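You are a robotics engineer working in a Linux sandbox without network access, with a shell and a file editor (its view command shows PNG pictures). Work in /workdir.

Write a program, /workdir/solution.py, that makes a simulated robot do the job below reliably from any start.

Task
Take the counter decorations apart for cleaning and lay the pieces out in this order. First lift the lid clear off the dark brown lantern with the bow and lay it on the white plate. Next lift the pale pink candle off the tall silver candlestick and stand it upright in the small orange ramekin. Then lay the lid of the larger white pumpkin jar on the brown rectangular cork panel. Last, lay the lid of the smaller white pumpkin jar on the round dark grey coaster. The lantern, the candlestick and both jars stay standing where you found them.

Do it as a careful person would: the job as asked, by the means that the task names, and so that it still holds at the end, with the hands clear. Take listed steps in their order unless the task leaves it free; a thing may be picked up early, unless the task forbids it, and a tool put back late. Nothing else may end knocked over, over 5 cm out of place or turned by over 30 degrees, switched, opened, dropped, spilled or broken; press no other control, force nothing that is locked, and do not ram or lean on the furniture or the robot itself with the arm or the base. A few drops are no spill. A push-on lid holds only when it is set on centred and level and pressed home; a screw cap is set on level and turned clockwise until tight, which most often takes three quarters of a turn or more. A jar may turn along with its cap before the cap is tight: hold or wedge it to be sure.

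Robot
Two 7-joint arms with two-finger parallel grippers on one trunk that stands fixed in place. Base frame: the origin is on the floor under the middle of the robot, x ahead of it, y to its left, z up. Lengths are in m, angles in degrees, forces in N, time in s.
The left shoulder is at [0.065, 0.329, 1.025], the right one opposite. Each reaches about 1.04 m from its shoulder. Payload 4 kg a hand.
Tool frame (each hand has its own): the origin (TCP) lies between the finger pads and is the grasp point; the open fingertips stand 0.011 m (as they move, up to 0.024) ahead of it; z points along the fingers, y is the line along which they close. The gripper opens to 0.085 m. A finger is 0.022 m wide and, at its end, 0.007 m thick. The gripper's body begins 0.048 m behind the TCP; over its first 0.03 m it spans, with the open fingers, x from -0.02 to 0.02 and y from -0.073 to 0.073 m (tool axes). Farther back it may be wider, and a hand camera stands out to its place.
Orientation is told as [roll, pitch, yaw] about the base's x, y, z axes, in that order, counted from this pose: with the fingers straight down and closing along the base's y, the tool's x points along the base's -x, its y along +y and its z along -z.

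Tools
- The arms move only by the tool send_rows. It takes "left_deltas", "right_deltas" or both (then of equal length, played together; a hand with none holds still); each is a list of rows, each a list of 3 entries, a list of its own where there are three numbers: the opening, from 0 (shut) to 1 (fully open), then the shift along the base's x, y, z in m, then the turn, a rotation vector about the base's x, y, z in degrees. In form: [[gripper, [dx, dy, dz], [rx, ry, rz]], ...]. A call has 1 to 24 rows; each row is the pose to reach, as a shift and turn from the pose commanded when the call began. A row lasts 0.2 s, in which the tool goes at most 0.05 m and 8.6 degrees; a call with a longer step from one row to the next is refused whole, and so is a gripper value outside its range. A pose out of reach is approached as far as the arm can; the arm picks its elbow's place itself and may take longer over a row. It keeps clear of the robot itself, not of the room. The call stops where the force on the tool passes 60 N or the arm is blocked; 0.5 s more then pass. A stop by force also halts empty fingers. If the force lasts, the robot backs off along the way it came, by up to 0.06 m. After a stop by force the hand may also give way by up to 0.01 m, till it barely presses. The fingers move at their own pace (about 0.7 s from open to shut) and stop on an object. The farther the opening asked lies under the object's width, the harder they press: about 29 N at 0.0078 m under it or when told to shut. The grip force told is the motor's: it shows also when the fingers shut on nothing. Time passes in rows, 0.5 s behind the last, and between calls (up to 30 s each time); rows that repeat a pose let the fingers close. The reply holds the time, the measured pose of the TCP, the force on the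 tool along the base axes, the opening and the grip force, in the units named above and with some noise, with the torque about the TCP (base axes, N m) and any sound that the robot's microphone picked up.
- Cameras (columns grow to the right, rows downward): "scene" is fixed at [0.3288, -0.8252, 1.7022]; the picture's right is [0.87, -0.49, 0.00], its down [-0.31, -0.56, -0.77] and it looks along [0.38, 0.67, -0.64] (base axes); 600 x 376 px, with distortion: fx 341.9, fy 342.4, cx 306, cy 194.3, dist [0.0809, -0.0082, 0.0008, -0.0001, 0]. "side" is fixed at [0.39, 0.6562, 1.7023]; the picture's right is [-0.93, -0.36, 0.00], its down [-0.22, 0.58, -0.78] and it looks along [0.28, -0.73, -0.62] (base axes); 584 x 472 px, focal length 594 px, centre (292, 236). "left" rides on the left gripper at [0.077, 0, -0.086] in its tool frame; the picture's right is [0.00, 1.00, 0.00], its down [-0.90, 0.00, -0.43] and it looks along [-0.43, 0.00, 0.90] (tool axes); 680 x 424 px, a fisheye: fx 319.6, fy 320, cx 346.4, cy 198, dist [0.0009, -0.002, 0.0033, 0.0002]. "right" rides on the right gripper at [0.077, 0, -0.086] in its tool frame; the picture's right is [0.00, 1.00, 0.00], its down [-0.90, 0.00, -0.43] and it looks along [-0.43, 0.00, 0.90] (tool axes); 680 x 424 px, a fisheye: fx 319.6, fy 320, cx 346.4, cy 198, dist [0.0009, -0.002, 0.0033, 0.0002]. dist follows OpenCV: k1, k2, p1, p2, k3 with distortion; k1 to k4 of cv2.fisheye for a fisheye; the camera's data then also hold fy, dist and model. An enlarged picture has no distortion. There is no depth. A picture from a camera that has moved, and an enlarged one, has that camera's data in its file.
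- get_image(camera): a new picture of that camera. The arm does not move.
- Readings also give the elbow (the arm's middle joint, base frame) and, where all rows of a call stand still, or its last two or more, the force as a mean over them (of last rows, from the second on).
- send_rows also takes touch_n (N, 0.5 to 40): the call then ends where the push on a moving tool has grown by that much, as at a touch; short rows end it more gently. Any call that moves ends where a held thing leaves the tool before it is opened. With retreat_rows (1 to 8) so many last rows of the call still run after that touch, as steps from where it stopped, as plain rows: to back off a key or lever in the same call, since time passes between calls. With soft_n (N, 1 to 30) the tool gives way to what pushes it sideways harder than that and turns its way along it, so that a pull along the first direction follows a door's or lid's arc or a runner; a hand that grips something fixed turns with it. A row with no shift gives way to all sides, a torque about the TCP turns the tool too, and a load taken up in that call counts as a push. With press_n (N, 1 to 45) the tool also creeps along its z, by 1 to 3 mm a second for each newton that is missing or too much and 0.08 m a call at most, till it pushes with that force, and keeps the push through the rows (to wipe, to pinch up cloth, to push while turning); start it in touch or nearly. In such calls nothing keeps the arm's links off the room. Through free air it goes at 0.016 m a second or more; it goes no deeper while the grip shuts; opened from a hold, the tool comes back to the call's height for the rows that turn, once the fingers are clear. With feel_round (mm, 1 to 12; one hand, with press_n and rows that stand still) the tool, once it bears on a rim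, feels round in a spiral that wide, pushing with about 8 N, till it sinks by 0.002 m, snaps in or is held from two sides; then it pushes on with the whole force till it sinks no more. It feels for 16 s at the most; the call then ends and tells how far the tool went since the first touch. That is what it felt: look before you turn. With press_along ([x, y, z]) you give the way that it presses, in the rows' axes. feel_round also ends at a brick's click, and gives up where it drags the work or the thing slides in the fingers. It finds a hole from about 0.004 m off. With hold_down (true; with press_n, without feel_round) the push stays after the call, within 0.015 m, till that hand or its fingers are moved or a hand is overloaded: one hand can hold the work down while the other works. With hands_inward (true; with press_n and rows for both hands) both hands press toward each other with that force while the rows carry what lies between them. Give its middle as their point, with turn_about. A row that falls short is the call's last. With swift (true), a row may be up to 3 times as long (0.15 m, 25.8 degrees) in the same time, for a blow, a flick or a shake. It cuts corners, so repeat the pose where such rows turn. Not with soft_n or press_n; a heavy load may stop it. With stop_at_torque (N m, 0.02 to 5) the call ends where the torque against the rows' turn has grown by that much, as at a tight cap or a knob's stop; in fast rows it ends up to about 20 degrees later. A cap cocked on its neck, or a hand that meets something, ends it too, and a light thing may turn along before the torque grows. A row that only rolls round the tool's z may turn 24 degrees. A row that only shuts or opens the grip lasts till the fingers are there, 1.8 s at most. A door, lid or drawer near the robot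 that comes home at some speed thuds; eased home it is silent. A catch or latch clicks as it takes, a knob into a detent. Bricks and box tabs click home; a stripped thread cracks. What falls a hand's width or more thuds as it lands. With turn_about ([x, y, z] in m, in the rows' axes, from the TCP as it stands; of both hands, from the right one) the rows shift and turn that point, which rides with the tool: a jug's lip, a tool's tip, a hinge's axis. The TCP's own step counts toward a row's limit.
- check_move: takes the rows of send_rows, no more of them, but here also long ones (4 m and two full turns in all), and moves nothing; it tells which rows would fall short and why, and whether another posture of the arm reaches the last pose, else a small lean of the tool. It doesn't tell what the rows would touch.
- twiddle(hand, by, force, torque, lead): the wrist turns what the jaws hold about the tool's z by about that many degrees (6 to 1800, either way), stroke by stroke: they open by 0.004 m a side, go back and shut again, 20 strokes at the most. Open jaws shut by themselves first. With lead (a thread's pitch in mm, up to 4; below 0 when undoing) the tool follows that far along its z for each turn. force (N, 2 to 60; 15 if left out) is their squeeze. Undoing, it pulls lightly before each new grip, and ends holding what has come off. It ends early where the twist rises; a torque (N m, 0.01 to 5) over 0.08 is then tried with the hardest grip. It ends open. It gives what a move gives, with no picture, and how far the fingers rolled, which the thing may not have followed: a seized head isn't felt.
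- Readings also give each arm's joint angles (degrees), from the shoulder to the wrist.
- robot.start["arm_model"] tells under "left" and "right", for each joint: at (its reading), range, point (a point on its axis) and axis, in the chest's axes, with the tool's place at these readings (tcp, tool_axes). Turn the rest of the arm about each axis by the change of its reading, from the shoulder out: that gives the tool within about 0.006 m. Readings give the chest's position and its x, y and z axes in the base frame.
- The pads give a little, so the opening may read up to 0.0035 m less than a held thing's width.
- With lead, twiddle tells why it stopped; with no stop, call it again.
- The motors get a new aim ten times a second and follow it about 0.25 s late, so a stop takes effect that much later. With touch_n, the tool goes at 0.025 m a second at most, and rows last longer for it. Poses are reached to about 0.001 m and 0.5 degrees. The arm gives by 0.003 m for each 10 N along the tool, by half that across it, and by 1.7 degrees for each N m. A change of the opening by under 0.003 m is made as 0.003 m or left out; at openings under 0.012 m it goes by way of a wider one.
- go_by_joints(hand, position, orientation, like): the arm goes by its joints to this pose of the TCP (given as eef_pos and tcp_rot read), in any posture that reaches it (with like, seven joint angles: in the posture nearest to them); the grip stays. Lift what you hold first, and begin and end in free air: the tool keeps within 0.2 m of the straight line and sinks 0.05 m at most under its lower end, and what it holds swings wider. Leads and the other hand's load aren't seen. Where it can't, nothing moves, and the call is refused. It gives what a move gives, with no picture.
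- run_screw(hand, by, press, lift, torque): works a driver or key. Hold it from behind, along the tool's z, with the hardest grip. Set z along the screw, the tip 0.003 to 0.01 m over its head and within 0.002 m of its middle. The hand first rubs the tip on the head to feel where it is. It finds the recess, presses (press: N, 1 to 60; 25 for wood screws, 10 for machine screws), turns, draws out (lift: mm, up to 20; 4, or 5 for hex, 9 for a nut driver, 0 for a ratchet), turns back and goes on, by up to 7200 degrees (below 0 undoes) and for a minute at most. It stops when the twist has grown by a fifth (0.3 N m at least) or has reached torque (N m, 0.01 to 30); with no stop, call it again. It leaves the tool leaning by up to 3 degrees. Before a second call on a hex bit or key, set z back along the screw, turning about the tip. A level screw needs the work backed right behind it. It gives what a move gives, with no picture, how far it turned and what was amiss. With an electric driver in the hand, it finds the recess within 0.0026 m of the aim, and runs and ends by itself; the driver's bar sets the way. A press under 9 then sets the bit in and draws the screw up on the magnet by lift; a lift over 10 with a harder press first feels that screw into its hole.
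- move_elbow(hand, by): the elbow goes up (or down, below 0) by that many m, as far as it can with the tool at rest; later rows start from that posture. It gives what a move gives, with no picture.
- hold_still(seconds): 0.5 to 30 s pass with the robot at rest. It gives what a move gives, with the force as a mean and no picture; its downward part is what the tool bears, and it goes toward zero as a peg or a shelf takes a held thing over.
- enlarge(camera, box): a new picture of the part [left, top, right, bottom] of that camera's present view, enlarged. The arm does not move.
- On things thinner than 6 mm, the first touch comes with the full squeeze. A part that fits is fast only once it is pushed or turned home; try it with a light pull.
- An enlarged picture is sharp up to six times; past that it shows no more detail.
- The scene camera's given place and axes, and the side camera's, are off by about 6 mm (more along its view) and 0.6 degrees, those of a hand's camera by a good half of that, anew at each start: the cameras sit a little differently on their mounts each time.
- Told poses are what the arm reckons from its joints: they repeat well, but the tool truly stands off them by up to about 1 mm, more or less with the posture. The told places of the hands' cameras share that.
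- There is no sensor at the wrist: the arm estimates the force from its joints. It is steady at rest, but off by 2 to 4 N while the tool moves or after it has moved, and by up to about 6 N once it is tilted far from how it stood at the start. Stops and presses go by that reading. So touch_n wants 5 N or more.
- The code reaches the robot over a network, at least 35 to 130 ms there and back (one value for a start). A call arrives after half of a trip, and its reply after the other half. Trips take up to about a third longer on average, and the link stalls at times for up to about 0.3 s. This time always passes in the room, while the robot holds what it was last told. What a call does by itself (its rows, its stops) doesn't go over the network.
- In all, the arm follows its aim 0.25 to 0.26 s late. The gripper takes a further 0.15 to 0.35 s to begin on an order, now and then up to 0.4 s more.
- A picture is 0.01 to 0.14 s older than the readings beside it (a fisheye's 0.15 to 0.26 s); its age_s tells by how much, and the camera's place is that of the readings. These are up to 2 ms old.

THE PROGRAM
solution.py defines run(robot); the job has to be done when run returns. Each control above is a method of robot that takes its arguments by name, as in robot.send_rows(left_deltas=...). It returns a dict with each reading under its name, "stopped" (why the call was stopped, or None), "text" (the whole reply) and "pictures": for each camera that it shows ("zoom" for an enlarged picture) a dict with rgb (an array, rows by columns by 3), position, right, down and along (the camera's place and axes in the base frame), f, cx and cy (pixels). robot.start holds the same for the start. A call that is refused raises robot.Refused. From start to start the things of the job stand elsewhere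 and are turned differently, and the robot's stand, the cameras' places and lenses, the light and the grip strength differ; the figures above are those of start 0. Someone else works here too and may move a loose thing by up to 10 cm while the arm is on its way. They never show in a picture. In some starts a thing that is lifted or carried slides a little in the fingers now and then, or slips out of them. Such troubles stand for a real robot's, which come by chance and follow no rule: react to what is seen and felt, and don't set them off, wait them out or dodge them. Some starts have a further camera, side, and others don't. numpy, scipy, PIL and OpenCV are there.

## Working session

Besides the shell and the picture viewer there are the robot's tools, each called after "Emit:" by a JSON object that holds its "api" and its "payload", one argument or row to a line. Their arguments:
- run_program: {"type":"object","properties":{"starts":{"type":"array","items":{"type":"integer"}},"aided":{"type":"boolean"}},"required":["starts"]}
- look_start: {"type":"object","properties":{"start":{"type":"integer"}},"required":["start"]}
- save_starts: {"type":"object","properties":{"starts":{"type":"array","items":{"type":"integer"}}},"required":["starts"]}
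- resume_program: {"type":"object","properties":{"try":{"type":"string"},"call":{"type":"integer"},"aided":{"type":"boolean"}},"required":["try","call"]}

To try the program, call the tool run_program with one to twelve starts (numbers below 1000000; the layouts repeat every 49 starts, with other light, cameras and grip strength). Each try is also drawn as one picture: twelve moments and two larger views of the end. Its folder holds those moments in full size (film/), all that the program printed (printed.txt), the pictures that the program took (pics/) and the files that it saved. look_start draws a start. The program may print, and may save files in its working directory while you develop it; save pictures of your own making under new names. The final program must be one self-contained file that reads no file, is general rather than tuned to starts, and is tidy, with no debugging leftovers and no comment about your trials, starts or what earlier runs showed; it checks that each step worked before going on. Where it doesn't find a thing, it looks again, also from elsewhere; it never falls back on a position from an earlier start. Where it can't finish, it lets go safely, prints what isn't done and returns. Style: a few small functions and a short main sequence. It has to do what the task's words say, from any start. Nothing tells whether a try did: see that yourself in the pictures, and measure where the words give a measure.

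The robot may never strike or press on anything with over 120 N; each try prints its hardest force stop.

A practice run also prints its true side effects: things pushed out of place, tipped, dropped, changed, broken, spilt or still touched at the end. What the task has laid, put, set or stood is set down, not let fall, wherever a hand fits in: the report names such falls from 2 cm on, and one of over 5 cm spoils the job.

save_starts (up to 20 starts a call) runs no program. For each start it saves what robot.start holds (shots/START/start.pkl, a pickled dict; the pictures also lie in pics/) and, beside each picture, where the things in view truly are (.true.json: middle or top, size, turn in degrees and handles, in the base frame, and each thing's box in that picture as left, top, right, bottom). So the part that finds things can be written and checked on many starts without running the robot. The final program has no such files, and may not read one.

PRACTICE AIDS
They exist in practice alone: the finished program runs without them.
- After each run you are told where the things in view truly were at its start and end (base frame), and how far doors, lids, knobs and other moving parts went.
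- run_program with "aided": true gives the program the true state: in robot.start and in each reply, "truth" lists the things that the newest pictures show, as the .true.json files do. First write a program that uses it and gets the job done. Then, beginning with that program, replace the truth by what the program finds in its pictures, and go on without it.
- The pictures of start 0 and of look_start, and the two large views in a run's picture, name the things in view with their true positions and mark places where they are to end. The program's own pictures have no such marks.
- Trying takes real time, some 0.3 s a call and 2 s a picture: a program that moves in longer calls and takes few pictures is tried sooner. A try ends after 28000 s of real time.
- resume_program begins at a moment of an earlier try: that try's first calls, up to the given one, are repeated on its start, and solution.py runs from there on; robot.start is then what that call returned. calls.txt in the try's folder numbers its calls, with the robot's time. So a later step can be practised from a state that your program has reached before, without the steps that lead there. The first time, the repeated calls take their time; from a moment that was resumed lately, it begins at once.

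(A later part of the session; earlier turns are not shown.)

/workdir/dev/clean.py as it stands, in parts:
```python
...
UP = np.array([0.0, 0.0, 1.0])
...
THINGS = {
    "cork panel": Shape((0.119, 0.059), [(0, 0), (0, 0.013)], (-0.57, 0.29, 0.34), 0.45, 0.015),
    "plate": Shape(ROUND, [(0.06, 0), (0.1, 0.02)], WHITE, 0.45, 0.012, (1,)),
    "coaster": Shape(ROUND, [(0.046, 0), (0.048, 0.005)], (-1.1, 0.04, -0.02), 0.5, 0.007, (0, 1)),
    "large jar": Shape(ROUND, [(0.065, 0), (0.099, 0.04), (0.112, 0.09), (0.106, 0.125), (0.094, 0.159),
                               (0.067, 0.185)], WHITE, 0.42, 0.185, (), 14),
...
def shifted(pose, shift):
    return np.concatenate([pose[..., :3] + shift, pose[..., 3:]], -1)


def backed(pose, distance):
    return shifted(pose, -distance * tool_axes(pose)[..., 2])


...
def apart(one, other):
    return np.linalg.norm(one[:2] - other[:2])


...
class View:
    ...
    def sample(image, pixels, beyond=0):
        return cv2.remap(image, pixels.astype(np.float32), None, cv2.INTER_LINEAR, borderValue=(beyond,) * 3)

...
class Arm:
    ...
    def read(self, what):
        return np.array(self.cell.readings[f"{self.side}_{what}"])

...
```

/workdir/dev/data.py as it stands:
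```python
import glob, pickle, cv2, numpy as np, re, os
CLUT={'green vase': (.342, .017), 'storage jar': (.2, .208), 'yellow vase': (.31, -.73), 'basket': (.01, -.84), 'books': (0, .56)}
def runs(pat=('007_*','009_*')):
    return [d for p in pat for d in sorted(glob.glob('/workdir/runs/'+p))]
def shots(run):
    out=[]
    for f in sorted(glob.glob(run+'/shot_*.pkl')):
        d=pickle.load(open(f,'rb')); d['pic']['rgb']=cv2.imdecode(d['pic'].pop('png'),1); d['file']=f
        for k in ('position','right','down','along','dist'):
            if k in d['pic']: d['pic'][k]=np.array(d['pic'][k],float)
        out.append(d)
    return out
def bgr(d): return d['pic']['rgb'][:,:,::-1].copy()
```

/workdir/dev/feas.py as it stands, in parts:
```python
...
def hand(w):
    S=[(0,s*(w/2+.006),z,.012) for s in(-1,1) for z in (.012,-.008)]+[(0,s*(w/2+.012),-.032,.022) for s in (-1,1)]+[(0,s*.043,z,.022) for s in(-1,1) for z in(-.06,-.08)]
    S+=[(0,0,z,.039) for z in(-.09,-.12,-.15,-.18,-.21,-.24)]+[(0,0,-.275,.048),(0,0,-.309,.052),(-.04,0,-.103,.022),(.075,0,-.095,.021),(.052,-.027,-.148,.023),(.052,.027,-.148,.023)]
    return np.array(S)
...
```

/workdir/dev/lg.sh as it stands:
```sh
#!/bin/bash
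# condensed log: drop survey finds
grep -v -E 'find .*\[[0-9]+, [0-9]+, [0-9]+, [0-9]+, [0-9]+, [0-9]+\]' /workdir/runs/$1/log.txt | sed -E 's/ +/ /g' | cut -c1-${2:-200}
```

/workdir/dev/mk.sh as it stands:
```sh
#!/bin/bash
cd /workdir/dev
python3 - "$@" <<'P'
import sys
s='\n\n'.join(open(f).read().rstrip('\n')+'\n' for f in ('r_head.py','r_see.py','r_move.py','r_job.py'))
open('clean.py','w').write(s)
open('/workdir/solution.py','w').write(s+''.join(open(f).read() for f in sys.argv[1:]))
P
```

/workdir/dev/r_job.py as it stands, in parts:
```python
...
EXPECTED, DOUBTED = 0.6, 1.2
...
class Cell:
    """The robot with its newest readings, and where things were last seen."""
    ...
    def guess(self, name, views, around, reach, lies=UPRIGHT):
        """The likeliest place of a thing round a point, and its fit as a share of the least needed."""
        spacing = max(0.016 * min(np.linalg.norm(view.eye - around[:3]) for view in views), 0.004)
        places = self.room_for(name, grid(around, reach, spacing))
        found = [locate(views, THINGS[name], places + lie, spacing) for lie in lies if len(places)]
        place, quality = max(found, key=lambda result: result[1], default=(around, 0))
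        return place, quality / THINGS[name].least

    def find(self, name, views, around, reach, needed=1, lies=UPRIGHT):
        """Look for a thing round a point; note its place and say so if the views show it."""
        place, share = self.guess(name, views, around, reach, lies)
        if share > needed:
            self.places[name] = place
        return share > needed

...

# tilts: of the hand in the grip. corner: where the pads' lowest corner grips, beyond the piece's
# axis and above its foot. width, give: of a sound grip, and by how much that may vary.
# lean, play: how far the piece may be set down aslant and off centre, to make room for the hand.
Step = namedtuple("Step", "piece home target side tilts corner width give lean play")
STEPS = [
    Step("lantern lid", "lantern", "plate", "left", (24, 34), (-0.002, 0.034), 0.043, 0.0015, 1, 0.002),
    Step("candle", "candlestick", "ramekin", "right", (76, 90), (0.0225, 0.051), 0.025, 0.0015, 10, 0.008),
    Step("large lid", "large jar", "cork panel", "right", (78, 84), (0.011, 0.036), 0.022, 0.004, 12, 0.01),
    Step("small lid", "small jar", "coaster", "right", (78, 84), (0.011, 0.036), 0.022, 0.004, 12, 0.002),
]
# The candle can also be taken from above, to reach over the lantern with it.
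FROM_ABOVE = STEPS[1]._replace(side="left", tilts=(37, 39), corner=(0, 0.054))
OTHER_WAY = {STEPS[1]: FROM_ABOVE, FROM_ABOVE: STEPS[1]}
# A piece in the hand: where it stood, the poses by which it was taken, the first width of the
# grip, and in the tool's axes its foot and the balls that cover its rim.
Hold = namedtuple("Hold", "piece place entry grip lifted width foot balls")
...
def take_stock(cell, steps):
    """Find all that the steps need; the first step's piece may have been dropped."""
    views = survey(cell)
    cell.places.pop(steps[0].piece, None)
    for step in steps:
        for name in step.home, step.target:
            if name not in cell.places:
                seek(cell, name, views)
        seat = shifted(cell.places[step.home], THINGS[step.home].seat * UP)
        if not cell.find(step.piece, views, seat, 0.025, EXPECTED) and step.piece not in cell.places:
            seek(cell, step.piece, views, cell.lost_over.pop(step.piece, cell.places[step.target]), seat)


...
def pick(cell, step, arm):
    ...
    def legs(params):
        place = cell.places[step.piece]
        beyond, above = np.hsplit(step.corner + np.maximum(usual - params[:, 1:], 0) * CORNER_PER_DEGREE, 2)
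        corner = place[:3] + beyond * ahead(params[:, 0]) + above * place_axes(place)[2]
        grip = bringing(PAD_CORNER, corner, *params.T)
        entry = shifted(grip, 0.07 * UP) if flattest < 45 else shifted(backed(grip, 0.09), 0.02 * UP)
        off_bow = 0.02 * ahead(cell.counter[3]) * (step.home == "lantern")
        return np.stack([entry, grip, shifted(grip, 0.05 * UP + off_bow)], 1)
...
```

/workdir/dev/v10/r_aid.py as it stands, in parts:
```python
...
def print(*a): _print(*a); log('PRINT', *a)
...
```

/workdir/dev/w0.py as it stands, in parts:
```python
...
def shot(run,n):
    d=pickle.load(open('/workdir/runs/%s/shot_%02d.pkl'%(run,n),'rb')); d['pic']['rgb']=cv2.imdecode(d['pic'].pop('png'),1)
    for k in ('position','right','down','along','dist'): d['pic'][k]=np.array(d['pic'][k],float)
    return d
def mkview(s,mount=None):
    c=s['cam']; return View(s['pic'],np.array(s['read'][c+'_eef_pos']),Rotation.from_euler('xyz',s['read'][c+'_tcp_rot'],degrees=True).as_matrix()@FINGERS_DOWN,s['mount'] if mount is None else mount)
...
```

```bash
cd /workdir/runs; grep -E "find" 063_start95/log.txt | sed -E 's/ +/ /g' | cut -c1-150 | head -36; echo; for d in 05[258]_* 063*; do [ -f $d/log.txt ] && grep -E "find lantern( lid)? \[1, 2" $d/log.txt | sed -E 's/ +/ /g; s/.*reach.* q/q/' | tr '\n' '|' | sed "s/^/$d /"; echo; done
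```

```text
 24 6 find cork panel [1, 2, 3, 4, 5, 6] reach (0.35, 0.85) ok q 0.83 err [2.4 1.1 0. ]
 24 7 find plate [1, 2, 3, 4, 5, 6] reach (0.35, 0.85) ok q 0.96 err [1.8 1.1 0. ]
 24 9 find coaster [1, 2, 3, 4, 5, 6] reach (0.35, 0.85) ok q 1.10 err [1.2 1.2 0. ]
 24 12 find cork panel [1, 2, 3, 4, 5, 6] reach 0.11 ok q 0.82 err [0.4 1.5 0. ]
 24 12 find plate [1, 2, 3, 4, 5, 6] reach 0.11 ok q 0.95 err [-0.2 1.1 0. ]
 24 13 find coaster [1, 2, 3, 4, 5, 6] reach 0.11 ok q 1.12 err [-0.8 1.7 0. ]
 24 17 find large jar [1, 2, 3, 4, 5, 6] reach (0.35, 0.85) ok q 0.61 err [ 0.928 -0.08 0.915 -15.384 0. 0. ]
 24 21 find small jar [1, 2, 3, 4, 5, 6] reach (0.35, 0.85) ok q 0.62 err [ 0.898 -0.295 0.915 9.268 0. 0. ]
 24 27 find basket [1, 2, 3, 4, 5, 6] reach (0.35, 0.85) ok q 0.46 err [ 0.679 -0.588 0.915 1.864 0. 0. ]
 24 30 find lantern [1, 2, 3, 4, 5, 6] reach (0.35, 0.85) ok q 0.36 err [0.3 2.4 0. ]
 24 31 find green vase [1, 2, 3, 4, 5, 6] reach (0.35, 0.85) ok q 0.75 err [1.017 0.28 0.915 0. 0. 0. ]
 24 32 find yellow vase [1, 2, 3, 4, 5, 6] reach (0.35, 0.85) ok q 0.49 err [ 0.977 -0.478 0.915 0. 0. 0. ]
 24 33 find storage jar [1, 2, 3, 4, 5, 6] reach (0.35, 0.85) ok q 0.39 err [0.86 0.456 0.915 0. 0. 0. ]
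 24 34 find candlestick [1, 2, 3, 4, 5, 6] reach (0.35, 0.85) ok q 0.56 err [ 0.5 -0.1 0. ]
 24 36 find ramekin [1, 2, 3, 4, 5, 6] reach (0.35, 0.85) ok q 0.31 err [-0.7 1.9 0. ]
 24 36 find lantern lid [1, 2, 3, 4, 5, 6] reach 0.025 ok q 0.24 err [27. 5.2 0. ]
 24 36 find candle [1, 2, 3, 4, 5, 6] reach 0.025 ok q 0.61 err [-0.4 0.3 0. ]
 24 37 find large lid [1, 2, 3, 4, 5, 6] reach 0.025 ok q 0.29 err [0. 1.3 0. ]
 24 38 find small lid [1, 2, 3, 4, 5, 6] reach 0.025 ok q 0.29 err [0.3 0.9 0. ]
 54 42 find cork panel [8, 9, 10, 11, 12, 13] reach 0.11 ok q 0.81 err [0.8 1.5 0. ]
 54 43 find plate [8, 9, 10, 11, 12, 13] reach 0.11 ok q 0.95 err [0.1 1. 0. ]
 54 43 find coaster [8, 9, 10, 11, 12, 13] reach 0.11 ok q 1.12 err [-0.7 1.6 0. ]
 54 44 find large jar [8, 9, 10, 11, 12, 13] reach 0.11 ok q 0.59 err [ 0.928 -0.08 0.915 10.581 0. 0. ]
 54 45 find small jar [8, 9, 10, 11, 12, 13] reach 0.11 ok q 0.62 err [ 0.899 -0.295 0.915 -15.539 0. 0. ]
 54 48 find basket [8, 9, 10, 11, 12, 13] reach 0.11 ok q 0.46 err [ 0.679 -0.588 0.915 2.039 0. 0. ]
 54 50 find lantern [8, 9, 10, 11, 12, 13] reach 0.11 ok q 0.35 err [0.8 2.2 0. ]
 54 50 find green vase [8, 9, 10, 11, 12, 13] reach 0.11 ok q 0.74 err [1.017 0.281 0.915 0. 0. 0. ]
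 54 50 find yellow vase [8, 9, 10, 11, 12, 13] reach 0.11 ok q 0.49 err [ 0.978 -0.478 0.915 0. 0. 0. ]
 54 51 find storage jar [8, 9, 10, 11, 12, 13] reach 0.11 ok q 0.39 err [0.86 0.456 0.915 0. 0. 0. ]
 54 51 find candlestick [8, 9, 10, 11, 12, 13] reach 0.11 ok q 0.55 err [0.2 0. 0. ]
 54 51 find ramekin [8, 9, 10, 11, 12, 13] reach 0.11 ok q 0.32 err [-1. 2.2 0. ]
 54 52 find lantern lid [8, 9, 10, 11, 12, 13] reach 0.025 ok q 0.23 err [1.2 1.6 0. ]
 54 52 find candle [8, 9, 10, 11, 12, 13] reach 0.025 ok q 0.59 err [-0.2 0.3 0. ]
 54 53 find large lid [8, 9, 10, 11, 12, 13] reach 0.025 ok q 0.29 err [0.3 1. 0. ]
 54 53 find small lid [8, 9, 10, 11, 12, 13] reach 0.025 ok q 0.30 err [0.8 1.2 0. ]
121 66 find cork panel [18, 19, 20, 21, 22, 23] reach 0.11 ok q 0.81 err [0.8 1.5 0. ]

052_start102 q 0.36 err [0.7 0.9 0. ]|q 0.30 err [0.2 1.8 0. ]|
052_start103 q 0.35 err [ 3.1 -1. 0. ]|q 0.25 err [-0.1 0.1 0. ]|
052_start104 q 0.35 err [1.5 2.5 0. ]|q 0.30 err [0.5 1.6 0. ]|
052_start105 q 0.38 err [-1.8 1.3 0. ]|q 0.26 err [-7.7 1.2 0. ]|
052_start106 q 0.39 err [0.4 1. 0. ]|q 0.26 err [-4.3 1.2 0. ]|
052_start107 q 0.38 err [ 0.4 -0.1 0. ]|q 0.26 err [-6.1 -0.1 0. ]|
052_start108 q 0.37 err [-0.7 1.4 0. ]|q 0.29 err [-2.6 1.7 0. ]|
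052_start109 q 0.35 err [2.2 2. 0. ]|q 0.28 err [1.3 1.7 0. ]|
052_start110 q 0.37 err [ 0.2 -0.7 0. ]|q 0.29 err [-1.1 -1.3 0. ]|
052_start111 q 0.38 err [2.8 1.3 0. ]|q 0.27 err [2.4 1.1 0. ]|
052_start112 q 0.38 err [2.9 2.7 0. ]|q 0.26 err [-1.8 3.2 0. ]|
052_start113 q 0.36 err [1.1 0.1 0. ]|q 0.28 err [ 0.1 -0.4 0. ]|
055_start114 q 0.36 err [0.6 1.2 0. ]|q 0.28 err [-0.1 1.4 0. ]|
055_start115 q 0.34 err [0.5 1.8 0. ]|q 0.28 err [-1.1 1.3 0. ]|
055_start116 q 0.36 err [0.5 1.2 0. ]|q 0.31 err [-0.2 1.5 0. ]|
055_start117 q 0.36 err [ 2.2 -0.7 0. ]|q 0.29 err [ 2.5 -0.1 0. ]|
055_start118 q 0.38 err [1.1 0.7 0. ]|q 0.30 err [0.8 0.4 0. ]|
055_start119 q 0.37 err [-0.2 1. 0. ]|q 0.29 err [-1.7 1.1 0. ]|
055_start120 q 0.36 err [3. 1.8 0. ]|q 0.29 err [4. 2.6 0. ]|
055_start121 q 0.35 err [1.7 0.2 0. ]|q 0.28 err [-0.2 1.1 0. ]|
055_start122 q 0.33 err [1.8 1.7 0. ]|q 0.27 err [-1.3 1. 0. ]|
055_start123 q 0.37 err [4.8 2.7 0. ]|q 0.28 err [5.3 3.5 0. ]|
055_start124 q 0.37 err [2.1 1.9 0. ]|q 0.28 err [2.5 2.4 0. ]|
055_start125 q 0.37 err [1.3 1.2 0. ]|q 0.29 err [0.1 0.7 0. ]|
058_start22 q 0.37 err [ 0.7 -1.4 0. ]|q 0.30 err [-0.6 -0.2 0. ]|
058_start27 q 0.34 err [1.5 1. 0. ]|q 0.26 err [-0. 0.7 0. ]|
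058_start30 q 0.35 err [3. 1.5 0. ]|q 0.26 err [1.6 1.6 0. ]|
058_start35 q 0.36 err [2.5 0.6 0. ]|q 0.30 err [0.5 0.5 0. ]|
058_start53 q 0.33 err [0.8 1.4 0. ]|q 0.29 err [-1.1 1.6 0. ]|
058_start62 q 0.35 err [1.3 2.1 0. ]|q 0.25 err [-2.2 2.5 0. ]|
058_start68 q 0.34 err [1.1 0.6 0. ]|q 0.27 err [-0.8 2. 0. ]|
058_start69 q 0.37 err [0.5 1.4 0. ]|q 0.28 err [-0.5 0.3 0. ]|
058_start76 q 0.35 err [1.9 2. 0. ]|q 0.30 err [2. 3.4 0. ]|
058_start77 q 0.38 err [-2.2 0. 0. ]|q 0.28 err [-1.6 -0.4 0. ]|
058_start78 q 0.36 err [1.3 1.8 0. ]|q 0.25 err [-0.8 1.2 0. ]|
058_start84 q 0.36 err [1.8 0.4 0. ]|q 0.29 err [0.6 0.1 0. ]|
063_start46 q 0.38 err [0.3 0.2 0. ]|q 0.24 err [ 0.9 -0. 0. ]|
063_start95 q 0.36 err [0.3 2.4 0. ]|q 0.24 err [27. 5.2 0. ]|
```

```bash
cd /workdir/dev; cat w0.py; cat w50.py | head -30
```

```text
import sys,time; sys.path.insert(0,'/workdir/dev')
from data import *; from mont import mont
np.set_printoptions(precision=3,suppress=True,linewidth=180)
exec(open('/workdir/dev/clean.py').read())
class robot: start=pickle.load(open('/workdir/shots/0/start.pkl','rb'))
def shot(run,n):
    d=pickle.load(open('/workdir/runs/%s/shot_%02d.pkl'%(run,n),'rb')); d['pic']['rgb']=cv2.imdecode(d['pic'].pop('png'),1)
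    for k in ('position','right','down','along','dist'): d['pic'][k]=np.array(d['pic'][k],float)
    return d
def mkview(s,mount=None):
    c=s['cam']; return View(s['pic'],np.array(s['read'][c+'_eef_pos']),Rotation.from_euler('xyz',s['read'][c+'_tcp_rot'],degrees=True).as_matrix()@FINGERS_DOWN,s['mount'] if mount is None else mount)
def state(run,ns):
    S=[shot(run,n) for n in ns]; cell=Cell(robot); five=lambda p:np.r_[p,0,0][:6]; cell.counter=five(S[-1]['counter']); cell.places={k:five(p) for k,p in S[-1]['places'].items()}
    return cell,[mkview(s) for s in S],S[-1]['true'],S

def draw(v,shape,p,im=None,col=(0,255,0),z=3,half=60):
    c=v.project((p[:3]+.03*place_axes(p)[2])[None,None])[0,0]; x,y=int(c[0]),int(c[1])
    x=min(max(x,0),679); y=min(max(y,0),423)
    im=cv2.copyMakeBorder(v.picture['rgb'][:,:,::-1],half,half,half,half,0)[y:y+2*half,x:x+2*half]; im=cv2.resize(im,None,fx=z,fy=z,interpolation=cv2.INTER_CUBIC)
    P,_,sh=(box_outline if any(shape.core) else round_outline)(shape,p[None],v.eye)
    for u in v.project(P)[sh]: cv2.circle(im,tuple(int(k) for k in (u-(x,y)+half+.5)*z),1,col,-1)
    return im
import glob,pickle,numpy as np,re,sys
np.set_printoptions(precision=1,suppress=True,linewidth=200)
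for d in sorted(sum([glob.glob('/workdir/runs/%s_*'%p) for p in sys.argv[1:]],[])):
    sh=sorted(glob.glob(d+'/shot_*.pkl'))
    if not sh: continue
    T=pickle.load(open(sh[-1],'rb'))['true']
    out=[]
    for a,b in (('lantern lid','plate'),('candle','ramekin'),('large lid','cork panel'),('small lid','coaster')):
        out.append('%s t%.0f'%((T[a][:2]-T[b][:2])*1e3,T[a][4]))
    log=open(d+'/log.txt').read()
    ch=re.findall(r"choose right \['coaster'\] \[(.*?)\]",log); pk=re.findall(r"choose right \['small lid'\] \[(.*?)\]",log); cf=re.findall(r"confirm small lid.*err \[(.*?)\]",log)
    print(d[-11:],' '.join('%-18s'%o for o in out),'|',*[re.sub(' +',' ',x) for x in pk[-1:]+ch[-1:]+cf[-2:]],sep=' ; ')
```

```bash
cd /workdir/dev; cat > y7.py <<'P'
from w0 import *
import glob,re,os
runs=sorted(os.path.basename(d) for p in sys.argv[1:] for d in glob.glob('/workdir/runs/%s*'%p))
res={}
for run in runs:
    if not os.path.exists('/workdir/runs/%s/log.txt'%run): continue
    log=open('/workdir/runs/%s/log.txt'%run).read()
    for ns in sorted(set(re.findall(r"find small lid (\[(?:\d+, ){5}\d+\])",log)),key=eval):
        ns=eval(ns)
        try: nxt=shot(run,ns[-1]+1)
        except Exception: continue
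        S=[shot(run,n) for n in ns]; mounts={}
        for k in range(ns[-1]+1,ns[-1]+8):
            try: s=shot(run,k); mounts.setdefault(s['cam'],s['mount'])
            except Exception: pass
        if len(mounts)<2: continue
        views=[mkview(s,mounts[s['cam']]) for s in S]; cell=Cell(robot); cell.counter=nxt['counter']; cell.places=dict(nxt['places']); T=S[-1]['true']
        for step in STEPS:
            seat=shifted(cell.places[step.home],THINGS[step.home].seat*UP); t=T[step.piece]
            if np.linalg.norm(t[:3]-seat[:3])>.04: continue
            out=[]
            for reach in(.025,.012,.006):
                for k in range(2):
                    p,share=cell.guess(step.piece,views,seat,reach); out.append(apart(p,t)*1e3); res.setdefault((step.piece,reach),[]).append((out[-1],share))
            if max(out)>8 or apart(t,seat)>.008: print(run,ns[0],step.piece,'off seat %.0f'%(apart(t,seat)*1e3),np.round(out),flush=True)
for k,v in res.items(): v=np.array(v); print(k,len(v),'err mean %.1f max %.1f share min %.2f'%(v[:,0].mean(),v[:,0].max(),v[:,1].min()))
P
(python3 y7.py 052 063 > ya.txt & python3 y7.py 055 058_start2 058_start3 058_start7 > yb.txt; wait); cat ya.txt yb.txt
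```

```text
052_start105 1 lantern lid off seat 2 [8. 8. 8. 8. 8. 8.]
063_start95 1 lantern lid off seat 2 [27. 28.  6.  6.  5.  5.]
('lantern lid', 0.025) 30 err mean 4.2 max 27.6 share min 0.79
('lantern lid', 0.012) 30 err mean 2.9 max 8.2 share min 0.75
('lantern lid', 0.006) 30 err mean 2.7 max 8.0 share min 0.74
('candle', 0.025) 40 err mean 1.4 max 3.2 share min 1.18
('candle', 0.012) 40 err mean 1.4 max 3.2 share min 1.19
('candle', 0.006) 40 err mean 1.4 max 3.3 share min 1.18
('large lid', 0.025) 40 err mean 2.5 max 4.9 share min 0.94
('large lid', 0.012) 40 err mean 2.6 max 5.2 share min 0.94
('large lid', 0.006) 40 err mean 2.6 max 4.8 share min 0.95
('small lid', 0.025) 44 err mean 2.3 max 4.5 share min 0.88
('small lid', 0.012) 44 err mean 2.3 max 4.5 share min 0.87
('small lid', 0.006) 44 err mean 2.4 max 4.6 share min 0.88
055_start116 8 lantern lid off seat 15 [1. 1. 1. 1. 1. 1.]
055_start120 1 large lid off seat 5 [10. 11. 11. 11. 10. 11.]
055_start123 8 large lid off seat 3 [7. 8. 8. 7. 7. 8.]
058_start27 18 candle off seat 10 [1. 1. 1. 1. 1. 1.]
058_start35 8 lantern lid off seat 21 [2. 2. 2. 2. 2. 2.]
058_start35 21 large lid off seat 15 [3. 3. 4. 3. 4. 3.]
('lantern lid', 0.025) 44 err mean 2.2 max 6.2 share min 0.87
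('lantern lid', 0.012) 44 err mean 2.2 max 6.5 share min 0.87
('lantern lid', 0.006) 44 err mean 2.2 max 6.5 share min 0.87
('candle', 0.025) 54 err mean 1.2 max 3.4 share min 1.10
('candle', 0.012) 54 err mean 1.1 max 3.4 share min 1.10
('candle', 0.006) 54 err mean 1.2 max 3.3 share min 1.10
('large lid', 0.025) 56 err mean 3.2 max 10.6 share min 0.92
('large lid', 0.012) 56 err mean 3.2 max 11.1 share min 0.92
('large lid', 0.006) 56 err mean 3.2 max 10.7 share min 0.92
('small lid', 0.025) 66 err mean 2.3 max 7.2 share min 0.88
('small lid', 0.012) 66 err mean 2.3 max 7.4 share min 0.87
('small lid', 0.006) 66 err mean 2.3 max 7.4 share min 0.87
```

```bash
cd /workdir/dev; sed -n 565,568p clean.py; python3 - <<'P'
s=open('r_job.py').read()
s=s.replace("cell.find(step.piece, views, seat, 0.025, EXPECTED)","cell.find(step.piece, views, seat, 0.012, EXPECTED)")
a=s.index("# tilts: of the hand in the grip."); b=s.index("# A piece in the hand: where it stood")
s=s[:a]+'''# tilts: of the hand in the grip. corner: where the pads' lowest corner grips, beyond the piece's
# axis and above its foot. width, give: of a sound grip, and by how much that may vary.
# lean, play: how far the piece may be set down aslant and off centre, to make room for the hand.
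# approach: where the way into the grip begins, back along the fingers and then up.
Step = namedtuple("Step", "piece home target side tilts corner width give lean play approach", defaults=[(0.09, 0.02)])
STEPS = [
    Step("lantern lid", "lantern", "plate", "left", (24, 34), (-0.002, 0.034), 0.043, 0.0015, 1, 0.002, (0, 0.07)),
    Step("candle", "candlestick", "ramekin", "right", (76, 90), (0.0225, 0.051), 0.025, 0.0015, 10, 0.008),
    Step("large lid", "large jar", "cork panel", "right", (78, 84), (0.011, 0.036), 0.022, 0.004, 12, 0.01),
    Step("small lid", "small jar", "coaster", "right", (78, 84), (0.011, 0.036), 0.022, 0.004, 12, 0.002),
]
# Where the right hand cannot get round the lantern with the candle, the left one reaches over it.
OVER_THE_LANTERN = STEPS[1]._replace(side="left", tilts=(37, 39), corner=(0, 0.054), approach=(0.14, -0.09))
OTHER_WAY = {STEPS[1]: OVER_THE_LANTERN, OVER_THE_LANTERN: STEPS[1]}
'''+s[b:]
s=s.replace("""        entry = shifted(grip, 0.07 * UP) if flattest < 45 else shifted(backed(grip, 0.09), 0.02 * UP)
""","""        entry = shifted(backed(grip, step.approach[0]), step.approach[1] * UP)
""")
open('r_job.py','w').write(s)
P
./mk.sh r_aid.py; awk 'length>120' clean.py; diff v10/r_job.py r_job.py; (python3 fake2.py 46 & python3 fake2.py 36; wait); grep -E "PRINT|choose (left|right) \[|travel left.* 3[789]\." flog_46.txt flog_36.txt
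```

```text
    def call(self, control, **arguments):
        try:
            reply = getattr(self.robot, control)(**arguments)
        except self.robot.Refused as refusal:
178c178,179
< Step = namedtuple("Step", "piece home target side tilts corner width give lean play")
---
> # approach: where the way into the grip begins, back along the fingers and then up.
> Step = namedtuple("Step", "piece home target side tilts corner width give lean play approach", defaults=[(0.09, 0.02)])
180c181
<     Step("lantern lid", "lantern", "plate", "left", (24, 34), (-0.002, 0.034), 0.043, 0.0015, 1, 0.002),
---
>     Step("lantern lid", "lantern", "plate", "left", (24, 34), (-0.002, 0.034), 0.043, 0.0015, 1, 0.002, (0, 0.07)),
184a186,188
> # Where the right hand cannot get round the lantern with the candle, the left one reaches over it.
> OVER_THE_LANTERN = STEPS[1]._replace(side="left", tilts=(37, 39), corner=(0, 0.054), approach=(0.14, -0.09))
> OTHER_WAY = {STEPS[1]: OVER_THE_LANTERN, OVER_THE_LANTERN: STEPS[1]}
202c206
<         if not cell.find(step.piece, views, seat, 0.025, EXPECTED) and step.piece not in cell.places:
---
>         if not cell.find(step.piece, views, seat, 0.012, EXPECTED) and step.piece not in cell.places:
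251c255
<         entry = shifted(grip, 0.07 * UP) if flattest < 45 else shifted(backed(grip, 0.09), 0.02 * UP)
---
>         entry = shifted(backed(grip, step.approach[0]), step.approach[1] * UP)
397c401,405
<         carry_out(cell, steps[0])
---
>         try:
>             carry_out(cell, steps[0])
>         except NoRoom:
>             steps[0] = OTHER_WAY.get(steps[0], steps[0])
>             raise
== start 36 41s [0.009, 0.009, 0.009, 0.014, 0.017]
Trouble: there is no room for the right hand.
== start 46 45s [0.009, 0.014, 0.017, 0.02, 0.02]
flog_46.txt: 13    2 choose left ['lantern lid'] [ 0.018 25.016] gap 0.028
flog_46.txt: 17    2 choose left ['plate'] [0. 0. 0. 0.] gap 0.020
flog_46.txt: 34    9 choose right ['candle'] [42.718 90.   ] gap 0.023
flog_46.txt: 39   10 PRINT Trouble: there is no room for the right hand.
flog_46.txt: 60   12 choose left ['candle'] [-0.43 39.  ] gap 0.060
flog_46.txt: 60   12 travel left [ 0.576  0.421  1.314 -0.43  39.     0.   ]  gap 0.068
flog_46.txt: 64   12 choose left ['ramekin'] [ -9.756 -10.      0.001  -0.001] gap 0.009
flog_46.txt: 82   25 choose right ['large lid'] [-3.509 78.   ] gap 0.020
flog_46.txt: 86   26 choose right ['cork panel'] [-27.365  -0.971  -0.     -0.   ] gap 0.022
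flog_46.txt:103   34 choose right ['small lid'] [ 1.436 78.   ] gap 0.031
flog_46.txt:107   37 choose right ['coaster'] [ 1.263 -1.077 -0.    -0.   ] gap 0.014
flog_36.txt: 13    1 choose left ['lantern lid'] [-0.157 24.   ] gap 0.029
flog_36.txt: 17    2 choose left ['plate'] [0. 0. 0. 0.] gap 0.020
flog_36.txt: 34   10 choose right ['candle'] [39.961 76.58 ] gap 0.043
flog_36.txt: 38   11 choose right ['ramekin'] [81.065  0.079  0.005 -0.003] gap 0.009
flog_36.txt: 58   20 choose right ['large lid'] [-3.232 78.   ] gap 0.020
flog_36.txt: 62   21 choose right ['cork panel'] [-31.664  -0.924   0.      0.   ] gap 0.022
flog_36.txt: 79   29 choose right ['small lid'] [-0.932 78.   ] gap 0.031
flog_36.txt: 83   32 choose right ['coaster'] [39.724 -0.974  0.    -0.   ] gap 0.014<string>:567: UserWarning: Gimbal lock detected. Setting third angle to zero since it is not possible to uniquely determine all angles.
```

Emit:
{"api": "run_program", "payload": {
  "starts": [144,193,85,134],
  "aided": true
}}

```text
start 144: the program ran to its end; ended at 484 s after 213 calls; force stops 0; side effects: none; picture: runs/064_start144/film.png
truly, at the start (base frame, m): lantern lid middle [0.67, 0.25, 1.154], turned -90.0 degrees; side plate middle [0.65, 0.03, 0.925], turned -90.0 degrees; mauve cone candle middle [0.67, 0.42, 1.265], turned -90.0 degrees; orange ramekin middle [0.839, 0.326, 0.938], turned -99.0 degrees; large pumpkin jar lid middle [0.93, -0.08, 1.131], turned -90.0 degrees; blistered cork panel middle [0.618, -0.177, 0.922], turned -6.0 degrees; small pumpkin jar lid middle [0.9, -0.295, 1.111], turned -90.0 degrees; slate coaster middle [0.729, -0.347, 0.918], turned -15.0 degrees; brown candle lantern middle [0.662, 0.25, 1.057], turned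 -90.0 degrees; silver candlestick middle [0.67, 0.42, 1.065], turned -90.0 degrees; sewing basket lid middle [0.679, -0.59, 1.094], turned to -0.0 degrees (shut 0.0, open 100.0); wicker sewing basket middle [0.68, -0.59, 0.997], turned -90.0 degrees
truly, at the end (base frame, m): lantern lid middle [0.65, 0.03, 0.952], turned -89.0 degrees; side plate middle [0.65, 0.03, 0.925], turned -90.0 degrees; mauve cone candle middle [0.837, 0.325, 0.969], turned -110.0 degrees; orange ramekin middle [0.839, 0.326, 0.938], turned -99.0 degrees; large pumpkin jar lid middle [0.621, -0.17, 0.961], turned -110.0 degrees; blistered cork panel middle [0.618, -0.177, 0.922], turned -6.0 degrees; small pumpkin jar lid middle [0.729, -0.335, 0.953], turned -85.0 degrees; slate coaster middle [0.729, -0.347, 0.918], turned -15.0 degrees
truly, parts that move: sewing basket lid turns from 0 (shut) to 100 (open) degrees: -0 at the start, -0 to -0 on the way, -0 at the end; baking cabinet top drawer slides from 0 (shut) to 420 (open) mm: 0 at the start, 0 to 0 on the way, 0 at the end; china cupboard right door turns from 0 (shut) to 100 (open) degrees: 0 at the start, 0 to 0 on the way, 0 at the end
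Trouble: the left arm fell short: stopped in row 8 (left hand): the held thing left the tool; the commanded pose is now the measured one.
Trouble: there is no room for the right hand.

start 193: the program ran to its end; ended at 426 s after 179 calls; force stops 0; side effects: none; picture: runs/064_start193/film.png
truly, at the start (base frame, m): lantern lid middle [0.67, 0.25, 1.154], turned -90.0 degrees; side plate middle [0.65, 0.03, 0.925], turned -90.0 degrees; mauve cone candle middle [0.67, 0.42, 1.265], turned -90.0 degrees; orange ramekin middle [0.839, 0.326, 0.938], turned -99.0 degrees; large pumpkin jar lid middle [0.93, -0.08, 1.131], turned -90.0 degrees; blistered cork panel middle [0.618, -0.177, 0.922], turned -6.0 degrees; small pumpkin jar lid middle [0.9, -0.295, 1.111], turned -90.0 degrees; slate coaster middle [0.729, -0.347, 0.918], turned -15.0 degrees; brown candle lantern middle [0.662, 0.25, 1.057], turned -90.0 degrees; silver candlestick middle [0.67, 0.42, 1.065], turned -90.0 degrees; sewing basket lid middle [0.679, -0.59, 1.094], turned to -0.0 degrees (shut 0.0, open 100.0); wicker sewing basket middle [0.68, -0.59, 0.997], turned -90.0 degrees
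truly, at the end (base frame, m): lantern lid middle [0.65, 0.028, 0.952], turned -90.0 degrees; side plate middle [0.65, 0.03, 0.925], turned -90.0 degrees; mauve cone candle middle [0.84, 0.324, 0.969], turned -107.0 degrees; orange ramekin middle [0.839, 0.326, 0.938], turned -99.0 degrees; large pumpkin jar lid middle [0.622, -0.174, 0.961], turned -110.0 degrees; blistered cork panel middle [0.618, -0.177, 0.922], turned -6.0 degrees; small pumpkin jar lid middle [0.73, -0.339, 0.953], turned -87.0 degrees; slate coaster middle [0.729, -0.347, 0.918], turned -15.0 degrees
truly, parts that move: sewing basket lid turns from 0 (shut) to 100 (open) degrees: -0 at the start, -0 to -0 on the way, -0 at the end; baking cabinet top drawer slides from 0 (shut) to 420 (open) mm: 0 at the start, 0 to 0 on the way, 0 at the end; china cupboard right door turns from 0 (shut) to 100 (open) degrees: 0 at the start, 0 to 0 on the way, 0 at the end
Trouble: there is no room for the right hand.

start 85: the program ran to its end; ended at 377 s after 141 calls; force stops 0; side effects: none; picture: runs/064_start85/film.png
truly, at the start (base frame, m): lantern lid middle [0.62, 0.2, 1.154], turned -90.0 degrees; side plate middle [0.606, -0.008, 0.925], turned -78.0 degrees; mauve cone candle middle [0.62, 0.37, 1.265], turned -90.0 degrees; orange ramekin middle [0.759, 0.266, 0.938], turned -100.0 degrees; large pumpkin jar lid middle [0.88, -0.13, 1.131], turned -90.0 degrees; blistered cork panel middle [0.62, -0.21, 0.922], turned 0.0 degrees; small pumpkin jar lid middle [0.85, -0.345, 1.111], turned -90.0 degrees; slate coaster middle [0.564, -0.367, 0.918], turned -163.0 degrees; silver candlestick middle [0.62, 0.37, 1.065], turned -90.0 degrees; brown candle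 lantern middle [0.612, 0.2, 1.057], turned -90.0 degrees; sewing basket lid middle [0.629, -0.64, 1.094], turned to -0.0 degrees (shut 0.0, open 100.0); home catalogue middle [0.618, 0.643, 0.991], turned -96.0 degrees; home catalogue middle [0.619, 0.624, 0.952], turned -86.0 degrees; home catalogue middle [0.63, 0.633, 0.979], turned -90.0 degrees; home catalogue middle [0.632, 0.626, 0.967], turned -89.0 degrees; wicker sewing basket middle [0.63, -0.64, 0.997], turned -90.0 degrees
truly, at the end (base frame, m): lantern lid middle [0.607, -0.009, 0.952], turned -89.0 degrees; side plate middle [0.606, -0.008, 0.925], turned -78.0 degrees; mauve cone candle middle [0.765, 0.259, 0.969], turned -50.0 degrees; orange ramekin middle [0.759, 0.266, 0.938], turned -100.0 degrees; large pumpkin jar lid middle [0.622, -0.208, 0.961], turned -116.0 degrees; blistered cork panel middle [0.62, -0.21, 0.922], turned 0.0 degrees; small pumpkin jar lid middle [0.562, -0.361, 0.953], turned -49.0 degrees; slate coaster middle [0.564, -0.367, 0.918], turned -163.0 degrees; silver candlestick middle [0.62, 0.37, 1.065], turned -90.0 degrees
truly, parts that move: sewing basket lid turns from 0 (shut) to 100 (open) degrees: -0 at the start, -0 to -0 on the way, -0 at the end; baking cabinet top drawer slides from 0 (shut) to 420 (open) mm: 0 at the start, 0 to 0 on the way, 0 at the end; china cupboard right door turns from 0 (shut) to 100 (open) degrees: 0 at the start, 0 to 0 on the way, 0 at the end

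start 134: the program ran to its end; ended at 367 s after 143 calls; force stops 0; side effects: none; picture: runs/064_start134/film.png
truly, at the start (base frame, m): lantern lid middle [0.62, 0.2, 1.154], turned -90.0 degrees; side plate middle [0.606, -0.008, 0.925], turned -78.0 degrees; mauve cone candle middle [0.62, 0.37, 1.265], turned -90.0 degrees; orange ramekin middle [0.759, 0.266, 0.938], turned -100.0 degrees; large pumpkin jar lid middle [0.88, -0.13, 1.131], turned -90.0 degrees; blistered cork panel middle [0.62, -0.21, 0.922], turned 0.0 degrees; small pumpkin jar lid middle [0.85, -0.345, 1.111], turned -90.0 degrees; slate coaster middle [0.564, -0.367, 0.918], turned -163.0 degrees; silver candlestick middle [0.62, 0.37, 1.065], turned -90.0 degrees; brown candle lantern middle [0.612, 0.2, 1.057], turned -90.0 degrees; sewing basket lid middle [0.629, -0.64, 1.094], turned to -0.0 degrees (shut 0.0, open 100.0); home catalogue middle [0.618, 0.643, 0.991], turned -96.0 degrees; home catalogue middle [0.619, 0.624, 0.952], turned -86.0 degrees; home catalogue middle [0.63, 0.633, 0.979], turned -90.0 degrees; home catalogue middle [0.632, 0.626, 0.967], turned -89.0 degrees; wicker sewing basket middle [0.63, -0.64, 0.997], turned -90.0 degrees
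truly, at the end (base frame, m): lantern lid middle [0.605, -0.008, 0.952], turned -89.0 degrees; side plate middle [0.606, -0.008, 0.925], turned -79.0 degrees; mauve cone candle middle [0.763, 0.262, 0.969], turned -51.0 degrees; orange ramekin middle [0.759, 0.266, 0.938], turned -100.0 degrees; large pumpkin jar lid middle [0.623, -0.204, 0.961], turned -112.0 degrees; blistered cork panel middle [0.62, -0.21, 0.922], turned 0.0 degrees; small pumpkin jar lid middle [0.56, -0.358, 0.953], turned -48.0 degrees; slate coaster middle [0.564, -0.367, 0.918], turned -163.0 degrees; silver candlestick middle [0.62, 0.37, 1.065], turned -90.0 degrees
truly, parts that move: sewing basket lid turns from 0 (shut) to 100 (open) degrees: -0 at the start, -0 to -0 on the way, -0 at the end; baking cabinet top drawer slides from 0 (shut) to 420 (open) mm: 0 at the start, 0 to 0 on the way, 0 at the end; china cupboard right door turns from 0 (shut) to 100 (open) degrees: 0 at the start, 0 to 0 on the way, 0 at the end
```

```bash
cd /workdir/dev; for r in 064_start144 064_start193; do ./lg.sh $r 150 | sed -n '/choose left \[.candle/,/choose right \[.large/p' | grep -E "candle|touch T|ramekin"; echo; done; for r in 064_start85 064_start134; do ./lg.sh $r 150 | sed -n '/choose right \[.candle/,/choose right \[.large/p' | grep -E "candle|touch T|ramekin|MOVED|ELBOW"; echo; done; cp r_*.py v10/ 2>/dev/null; mkdir -p v11; cp r_*.py v11/
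```

```text
126 77 choose left ['candle'] [ 2.816 39. ] gap 0.059
129 77 confirm candle 24 ok q 0.54 err [0.5 0.2 0. ]
132 77 HOLD candle [-0.0141 0.0005 0.0253] tilt 1.0 w 0.0259 0.0259 tcp [ 0.664 0.4202 1.3435 2.8261 39.1002 0.1552]
132 78 choose left ['ramekin'] [-13.072 -10. 0.002 -0. ] gap 0.009
136 81 watch ramekin [25] share 2.89 err [-0.3 0.1 0. ]
140 81 touch True dz 3.2 w 0.0256
141 81 MOVED send_rows candle [ 0.847 0.323 0.919 -109. 10. 0.971] -> [ 0.837 0.325 0.919 -110. 0. 0.969] L [ 0.8479 0.3231 1.0007 -12.8445 28.8003 -0
149 87 confirm candle 26 ok q 0.55 err [-0.3 1.3 0. ]

 92 63 choose left ['candle'] [ 2.919 39. ] gap 0.059
 95 64 confirm candle 17 ok q 0.51 err [0.5 1.4 0. ]
 98 64 HOLD candle [-0.0135 0.001 0.0258] tilt 0.0 w 0.0259 0.0259 tcp [ 0.6644 0.4207 1.3436 2.9624 38.6 0.0782]
 98 64 choose left ['ramekin'] [-13.135 -10. 0.003 -0. ] gap 0.009
102 68 watch ramekin [18] share 2.80 err [ 1.7 -0.5 0. ]
106 68 touch True dz 3.1 w 0.0259
107 68 MOVED send_rows candle [ 0.85 0.321 0.919 -107. 10. 0.971] -> [ 0.84 0.324 0.919 -107. 0. 0.969] L [ 0.8502 0.3227 1.0004 -13.3454 29.0003 -0.2
115 74 confirm candle 19 ok q 0.54 err [0.7 0.4 0. ]

 52 49 choose right ['candle'] [40. 76.945] gap 0.043
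 55 50 confirm candle 10 ok q 0.43 err [ 0.7 -0.4 0. ]
 58 50 HOLD candle [-0.0171 -0.0005 0.0005] tilt 0.0 w 0.0248 0.0248 tcp [ 0.6229 0.3718 1.3318 40.1051 77.0001 -0.045 ]
 58 51 choose right ['ramekin'] [81.068 -0.764 0.006 -0.007] gap 0.008
 60 52 ELBOW right [0.4411, -0.1811, 1.121] [22.2, 77.1, -20.2, 13.1, -53.1, 55.5, 79.6]
 63 53 watch ramekin [11] share 2.73 err [ 0.3 -0.5 0. ]
 67 53 touch True dz -0.2 w 0.0248
 77 58 confirm candle 12 ok q 0.63 err [ 1. -2. 0.]

 52 49 choose right ['candle'] [40.509 76.651] gap 0.044
 55 49 confirm candle 10 ok q 0.44 err [0.1 0.7 0. ]
 58 49 HOLD candle [-0.0171 0.0001 0.0009] tilt 0.0 w 0.0252 0.0252 tcp [ 0.6222 0.372 1.3319 40.4974 76.9 0.0227]
 58 50 choose right ['ramekin'] [81.848 2.053 0.008 -0.006] gap 0.010
 60 51 ELBOW right [0.4429, -0.1829, 1.12] [21.8, 77.2, -18.8, 15.1, -58.7, 55.5, 83.7]
 63 52 watch ramekin [11] share 2.80 err [-1. 1.4 0. ]
 67 52 touch True dz 2.9 w 0.0244
 77 57 confirm candle 12 ok q 0.59 err [ 0.2 -1.1 0. ]
```

View /workdir/runs/064_start193/film.png

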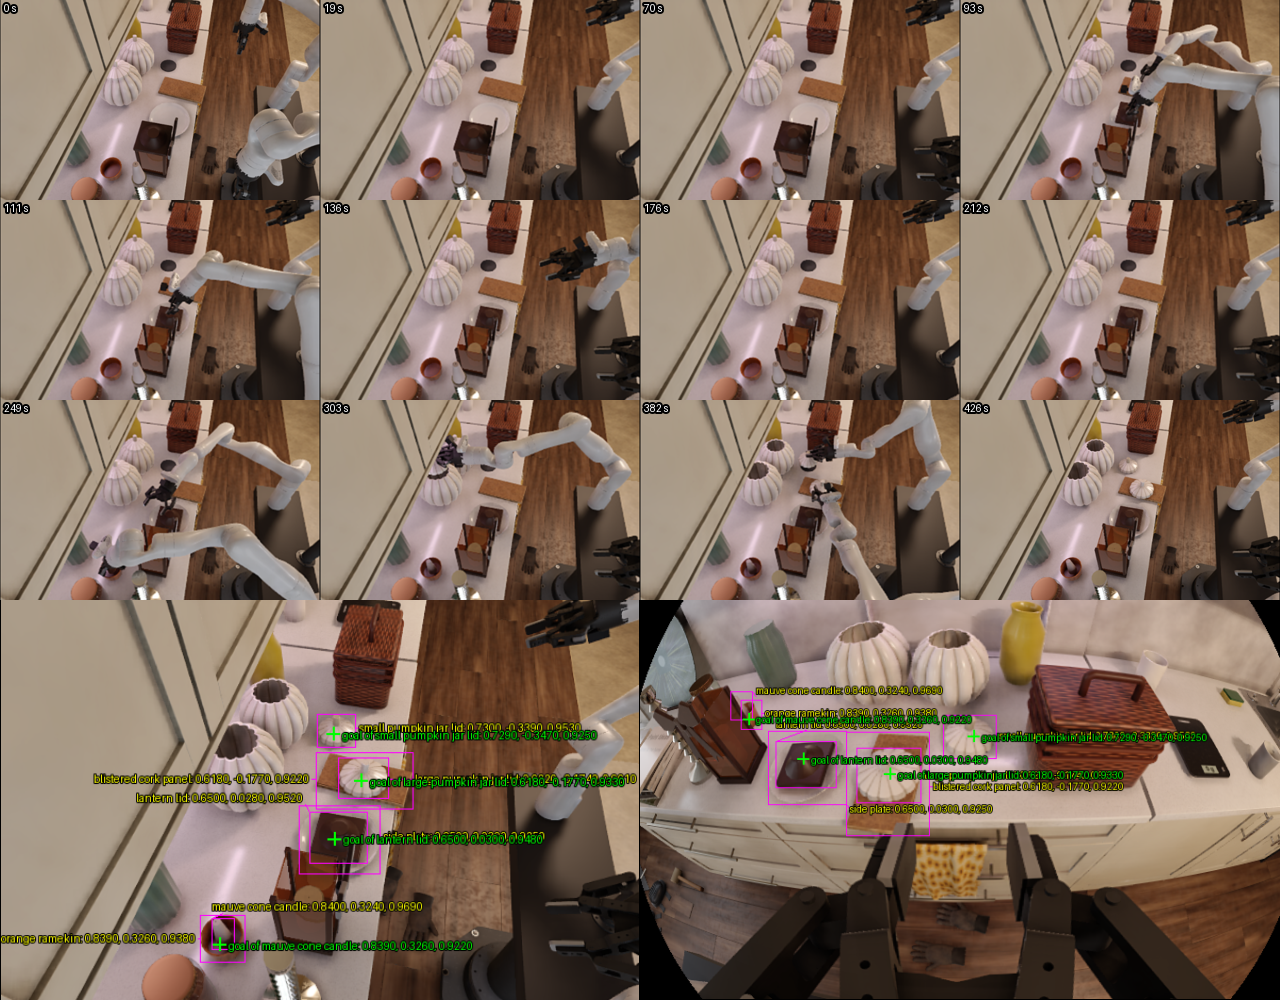

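```bash
cd /workdir/dev; ./mk.sh; (python3 -W ignore fake2.py $(seq 0 2 48) > ya.txt 2>&1 & python3 -W ignore fake2.py $(seq 1 2 47) > yb.txt 2>&1; wait); cat ya.txt yb.txt | cut -c1-90
```

```text
Still running in the background as job /tmp/bash_jobs.1000/8603e5bcf577 (pid 10778).
```

```bash
cat /tmp/bash_jobs.1000/8603e5bcf577/stdout; cd /workdir; md5sum solution.py; cmp solution.py dev/clean.py && echo clean; awk 'length>120' solution.py; grep -n -i -E "open\(|pickle|truth|debug|trial" solution.py; python3 -c "
import random; random.seed(); s=random.sample(range(1000,1000000),24); print(s, [n%49 for n in s])"
```

```text
== start 0 41s [0.012, 0.014, 0.014, 0.014, 0.015]
== start 2 39s [0.01, 0.014, 0.016, 0.016, 0.016]
== start 4 39s [0.012, 0.014, 0.017, 0.02, 0.02]
== start 6 41s [0.012, 0.014, 0.017, 0.019, 0.019]
== start 8 42s [0.009, 0.014, 0.015, 0.015, 0.015]
== start 10 37s [0.011, 0.012, 0.017, 0.02, 0.02]
== start 12 40s [0.012, 0.012, 0.014, 0.015, 0.017]
== start 14 41s [0.009, 0.009, 0.011, 0.011, 0.013]
== start 16 41s [0.012, 0.014, 0.017, 0.02, 0.02]
== start 18 40s [0.012, 0.014, 0.016, 0.016, 0.016]
== start 20 45s [0.009, 0.011, 0.016, 0.017, 0.018]
== start 22 42s [0.01, 0.014, 0.016, 0.016, 0.017]
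== start 24 43s [0.011, 0.014, 0.017, 0.017, 0.017]
== start 26 38s [0.007, 0.01, 0.012, 0.017, 0.02]
== start 28 45s [0.011, 0.014, 0.017, 0.02, 0.02]
== start 30 39s [0.012, 0.012, 0.012, 0.013, 0.014]
== start 32 37s [0.011, 0.013, 0.013, 0.017, 0.02]
== start 34 34s [0.012, 0.014, 0.017, 0.019, 0.019]
== start 36 31s [0.009, 0.009, 0.009, 0.014, 0.017]
== start 38 32s [0.012, 0.014, 0.017, 0.019, 0.02]
== start 40 34s [0.01, 0.014, 0.016, 0.017, 0.02]
== start 42 34s [0.009, 0.009, 0.012, 0.017, 0.017]
== start 44 36s [0.011, 0.013, 0.016, 0.017, 0.017]
Trouble: there is no room for the right hand.
== start 46 39s [0.009, 0.014, 0.017, 0.02, 0.02]
== start 48 36s [0.011, 0.013, 0.017, 0.019, 0.019]
== start 1 44s [0.012, 0.014, 0.017, 0.02, 0.02]
== start 3 40s [0.011, 0.014, 0.017, 0.019, 0.02]
== start 5 39s [0.012, 0.014, 0.016, 0.017, 0.017]
== start 7 37s [0.01, 0.013, 0.013, 0.013, 0.014]
== start 9 41s [0.009, 0.014, 0.017, 0.019, 0.02]
== start 11 38s [0.011, 0.014, 0.016, 0.016, 0.017]
== start 13 43s [0.011, 0.014, 0.014, 0.014, 0.017]
== start 15 40s [0.011, 0.013, 0.017, 0.017, 0.02]
== start 17 38s [0.011, 0.012, 0.017, 0.02, 0.02]
== start 19 39s [0.012, 0.015, 0.017, 0.02, 0.02]
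== start 21 47s [0.01, 0.012, 0.014, 0.017, 0.018]
== start 23 42s [0.012, 0.013, 0.017, 0.02, 0.02]
== start 25 42s [0.012, 0.014, 0.017, 0.02, 0.02]
== start 27 39s [0.011, 0.014, 0.017, 0.02, 0.02]
== start 29 40s [0.011, 0.014, 0.017, 0.02, 0.02]
== start 31 38s [0.011, 0.013, 0.015, 0.017, 0.02]
== start 33 41s [0.011, 0.012, 0.017, 0.018, 0.018]
== start 35 35s [0.01, 0.012, 0.015, 0.017, 0.018]
== start 37 31s [0.011, 0.012, 0.017, 0.018, 0.018]
== start 39 33s [0.011, 0.013, 0.014, 0.017, 0.02]
== start 41 37s [0.011, 0.014, 0.016, 0.017, 0.017]
== start 43 38s [0.012, 0.014, 0.017, 0.018, 0.02]
== start 45 39s [0.012, 0.014, 0.015, 0.017, 0.019]
== start 47 35s [0.012, 0.014, 0.017, 0.02, 0.02]
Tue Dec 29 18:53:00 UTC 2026
88d76f5dd4338c95c4143dbdf74c040f  solution.py
clean
[769540, 228246, 430145, 756049, 686619, 969557, 284585, 270624, 677326, 326713, 485652, 545244, 811930, 655009, 706042, 246581, 81505, 64394, 977088, 726567, 123871, 87897, 581055, 92936] [44, 4, 23, 28, 31, 43, 42, 46, 48, 30, 13, 21, 0, 26, 1, 13, 18, 8, 28, 44, 48, 40, 13, 32]
```

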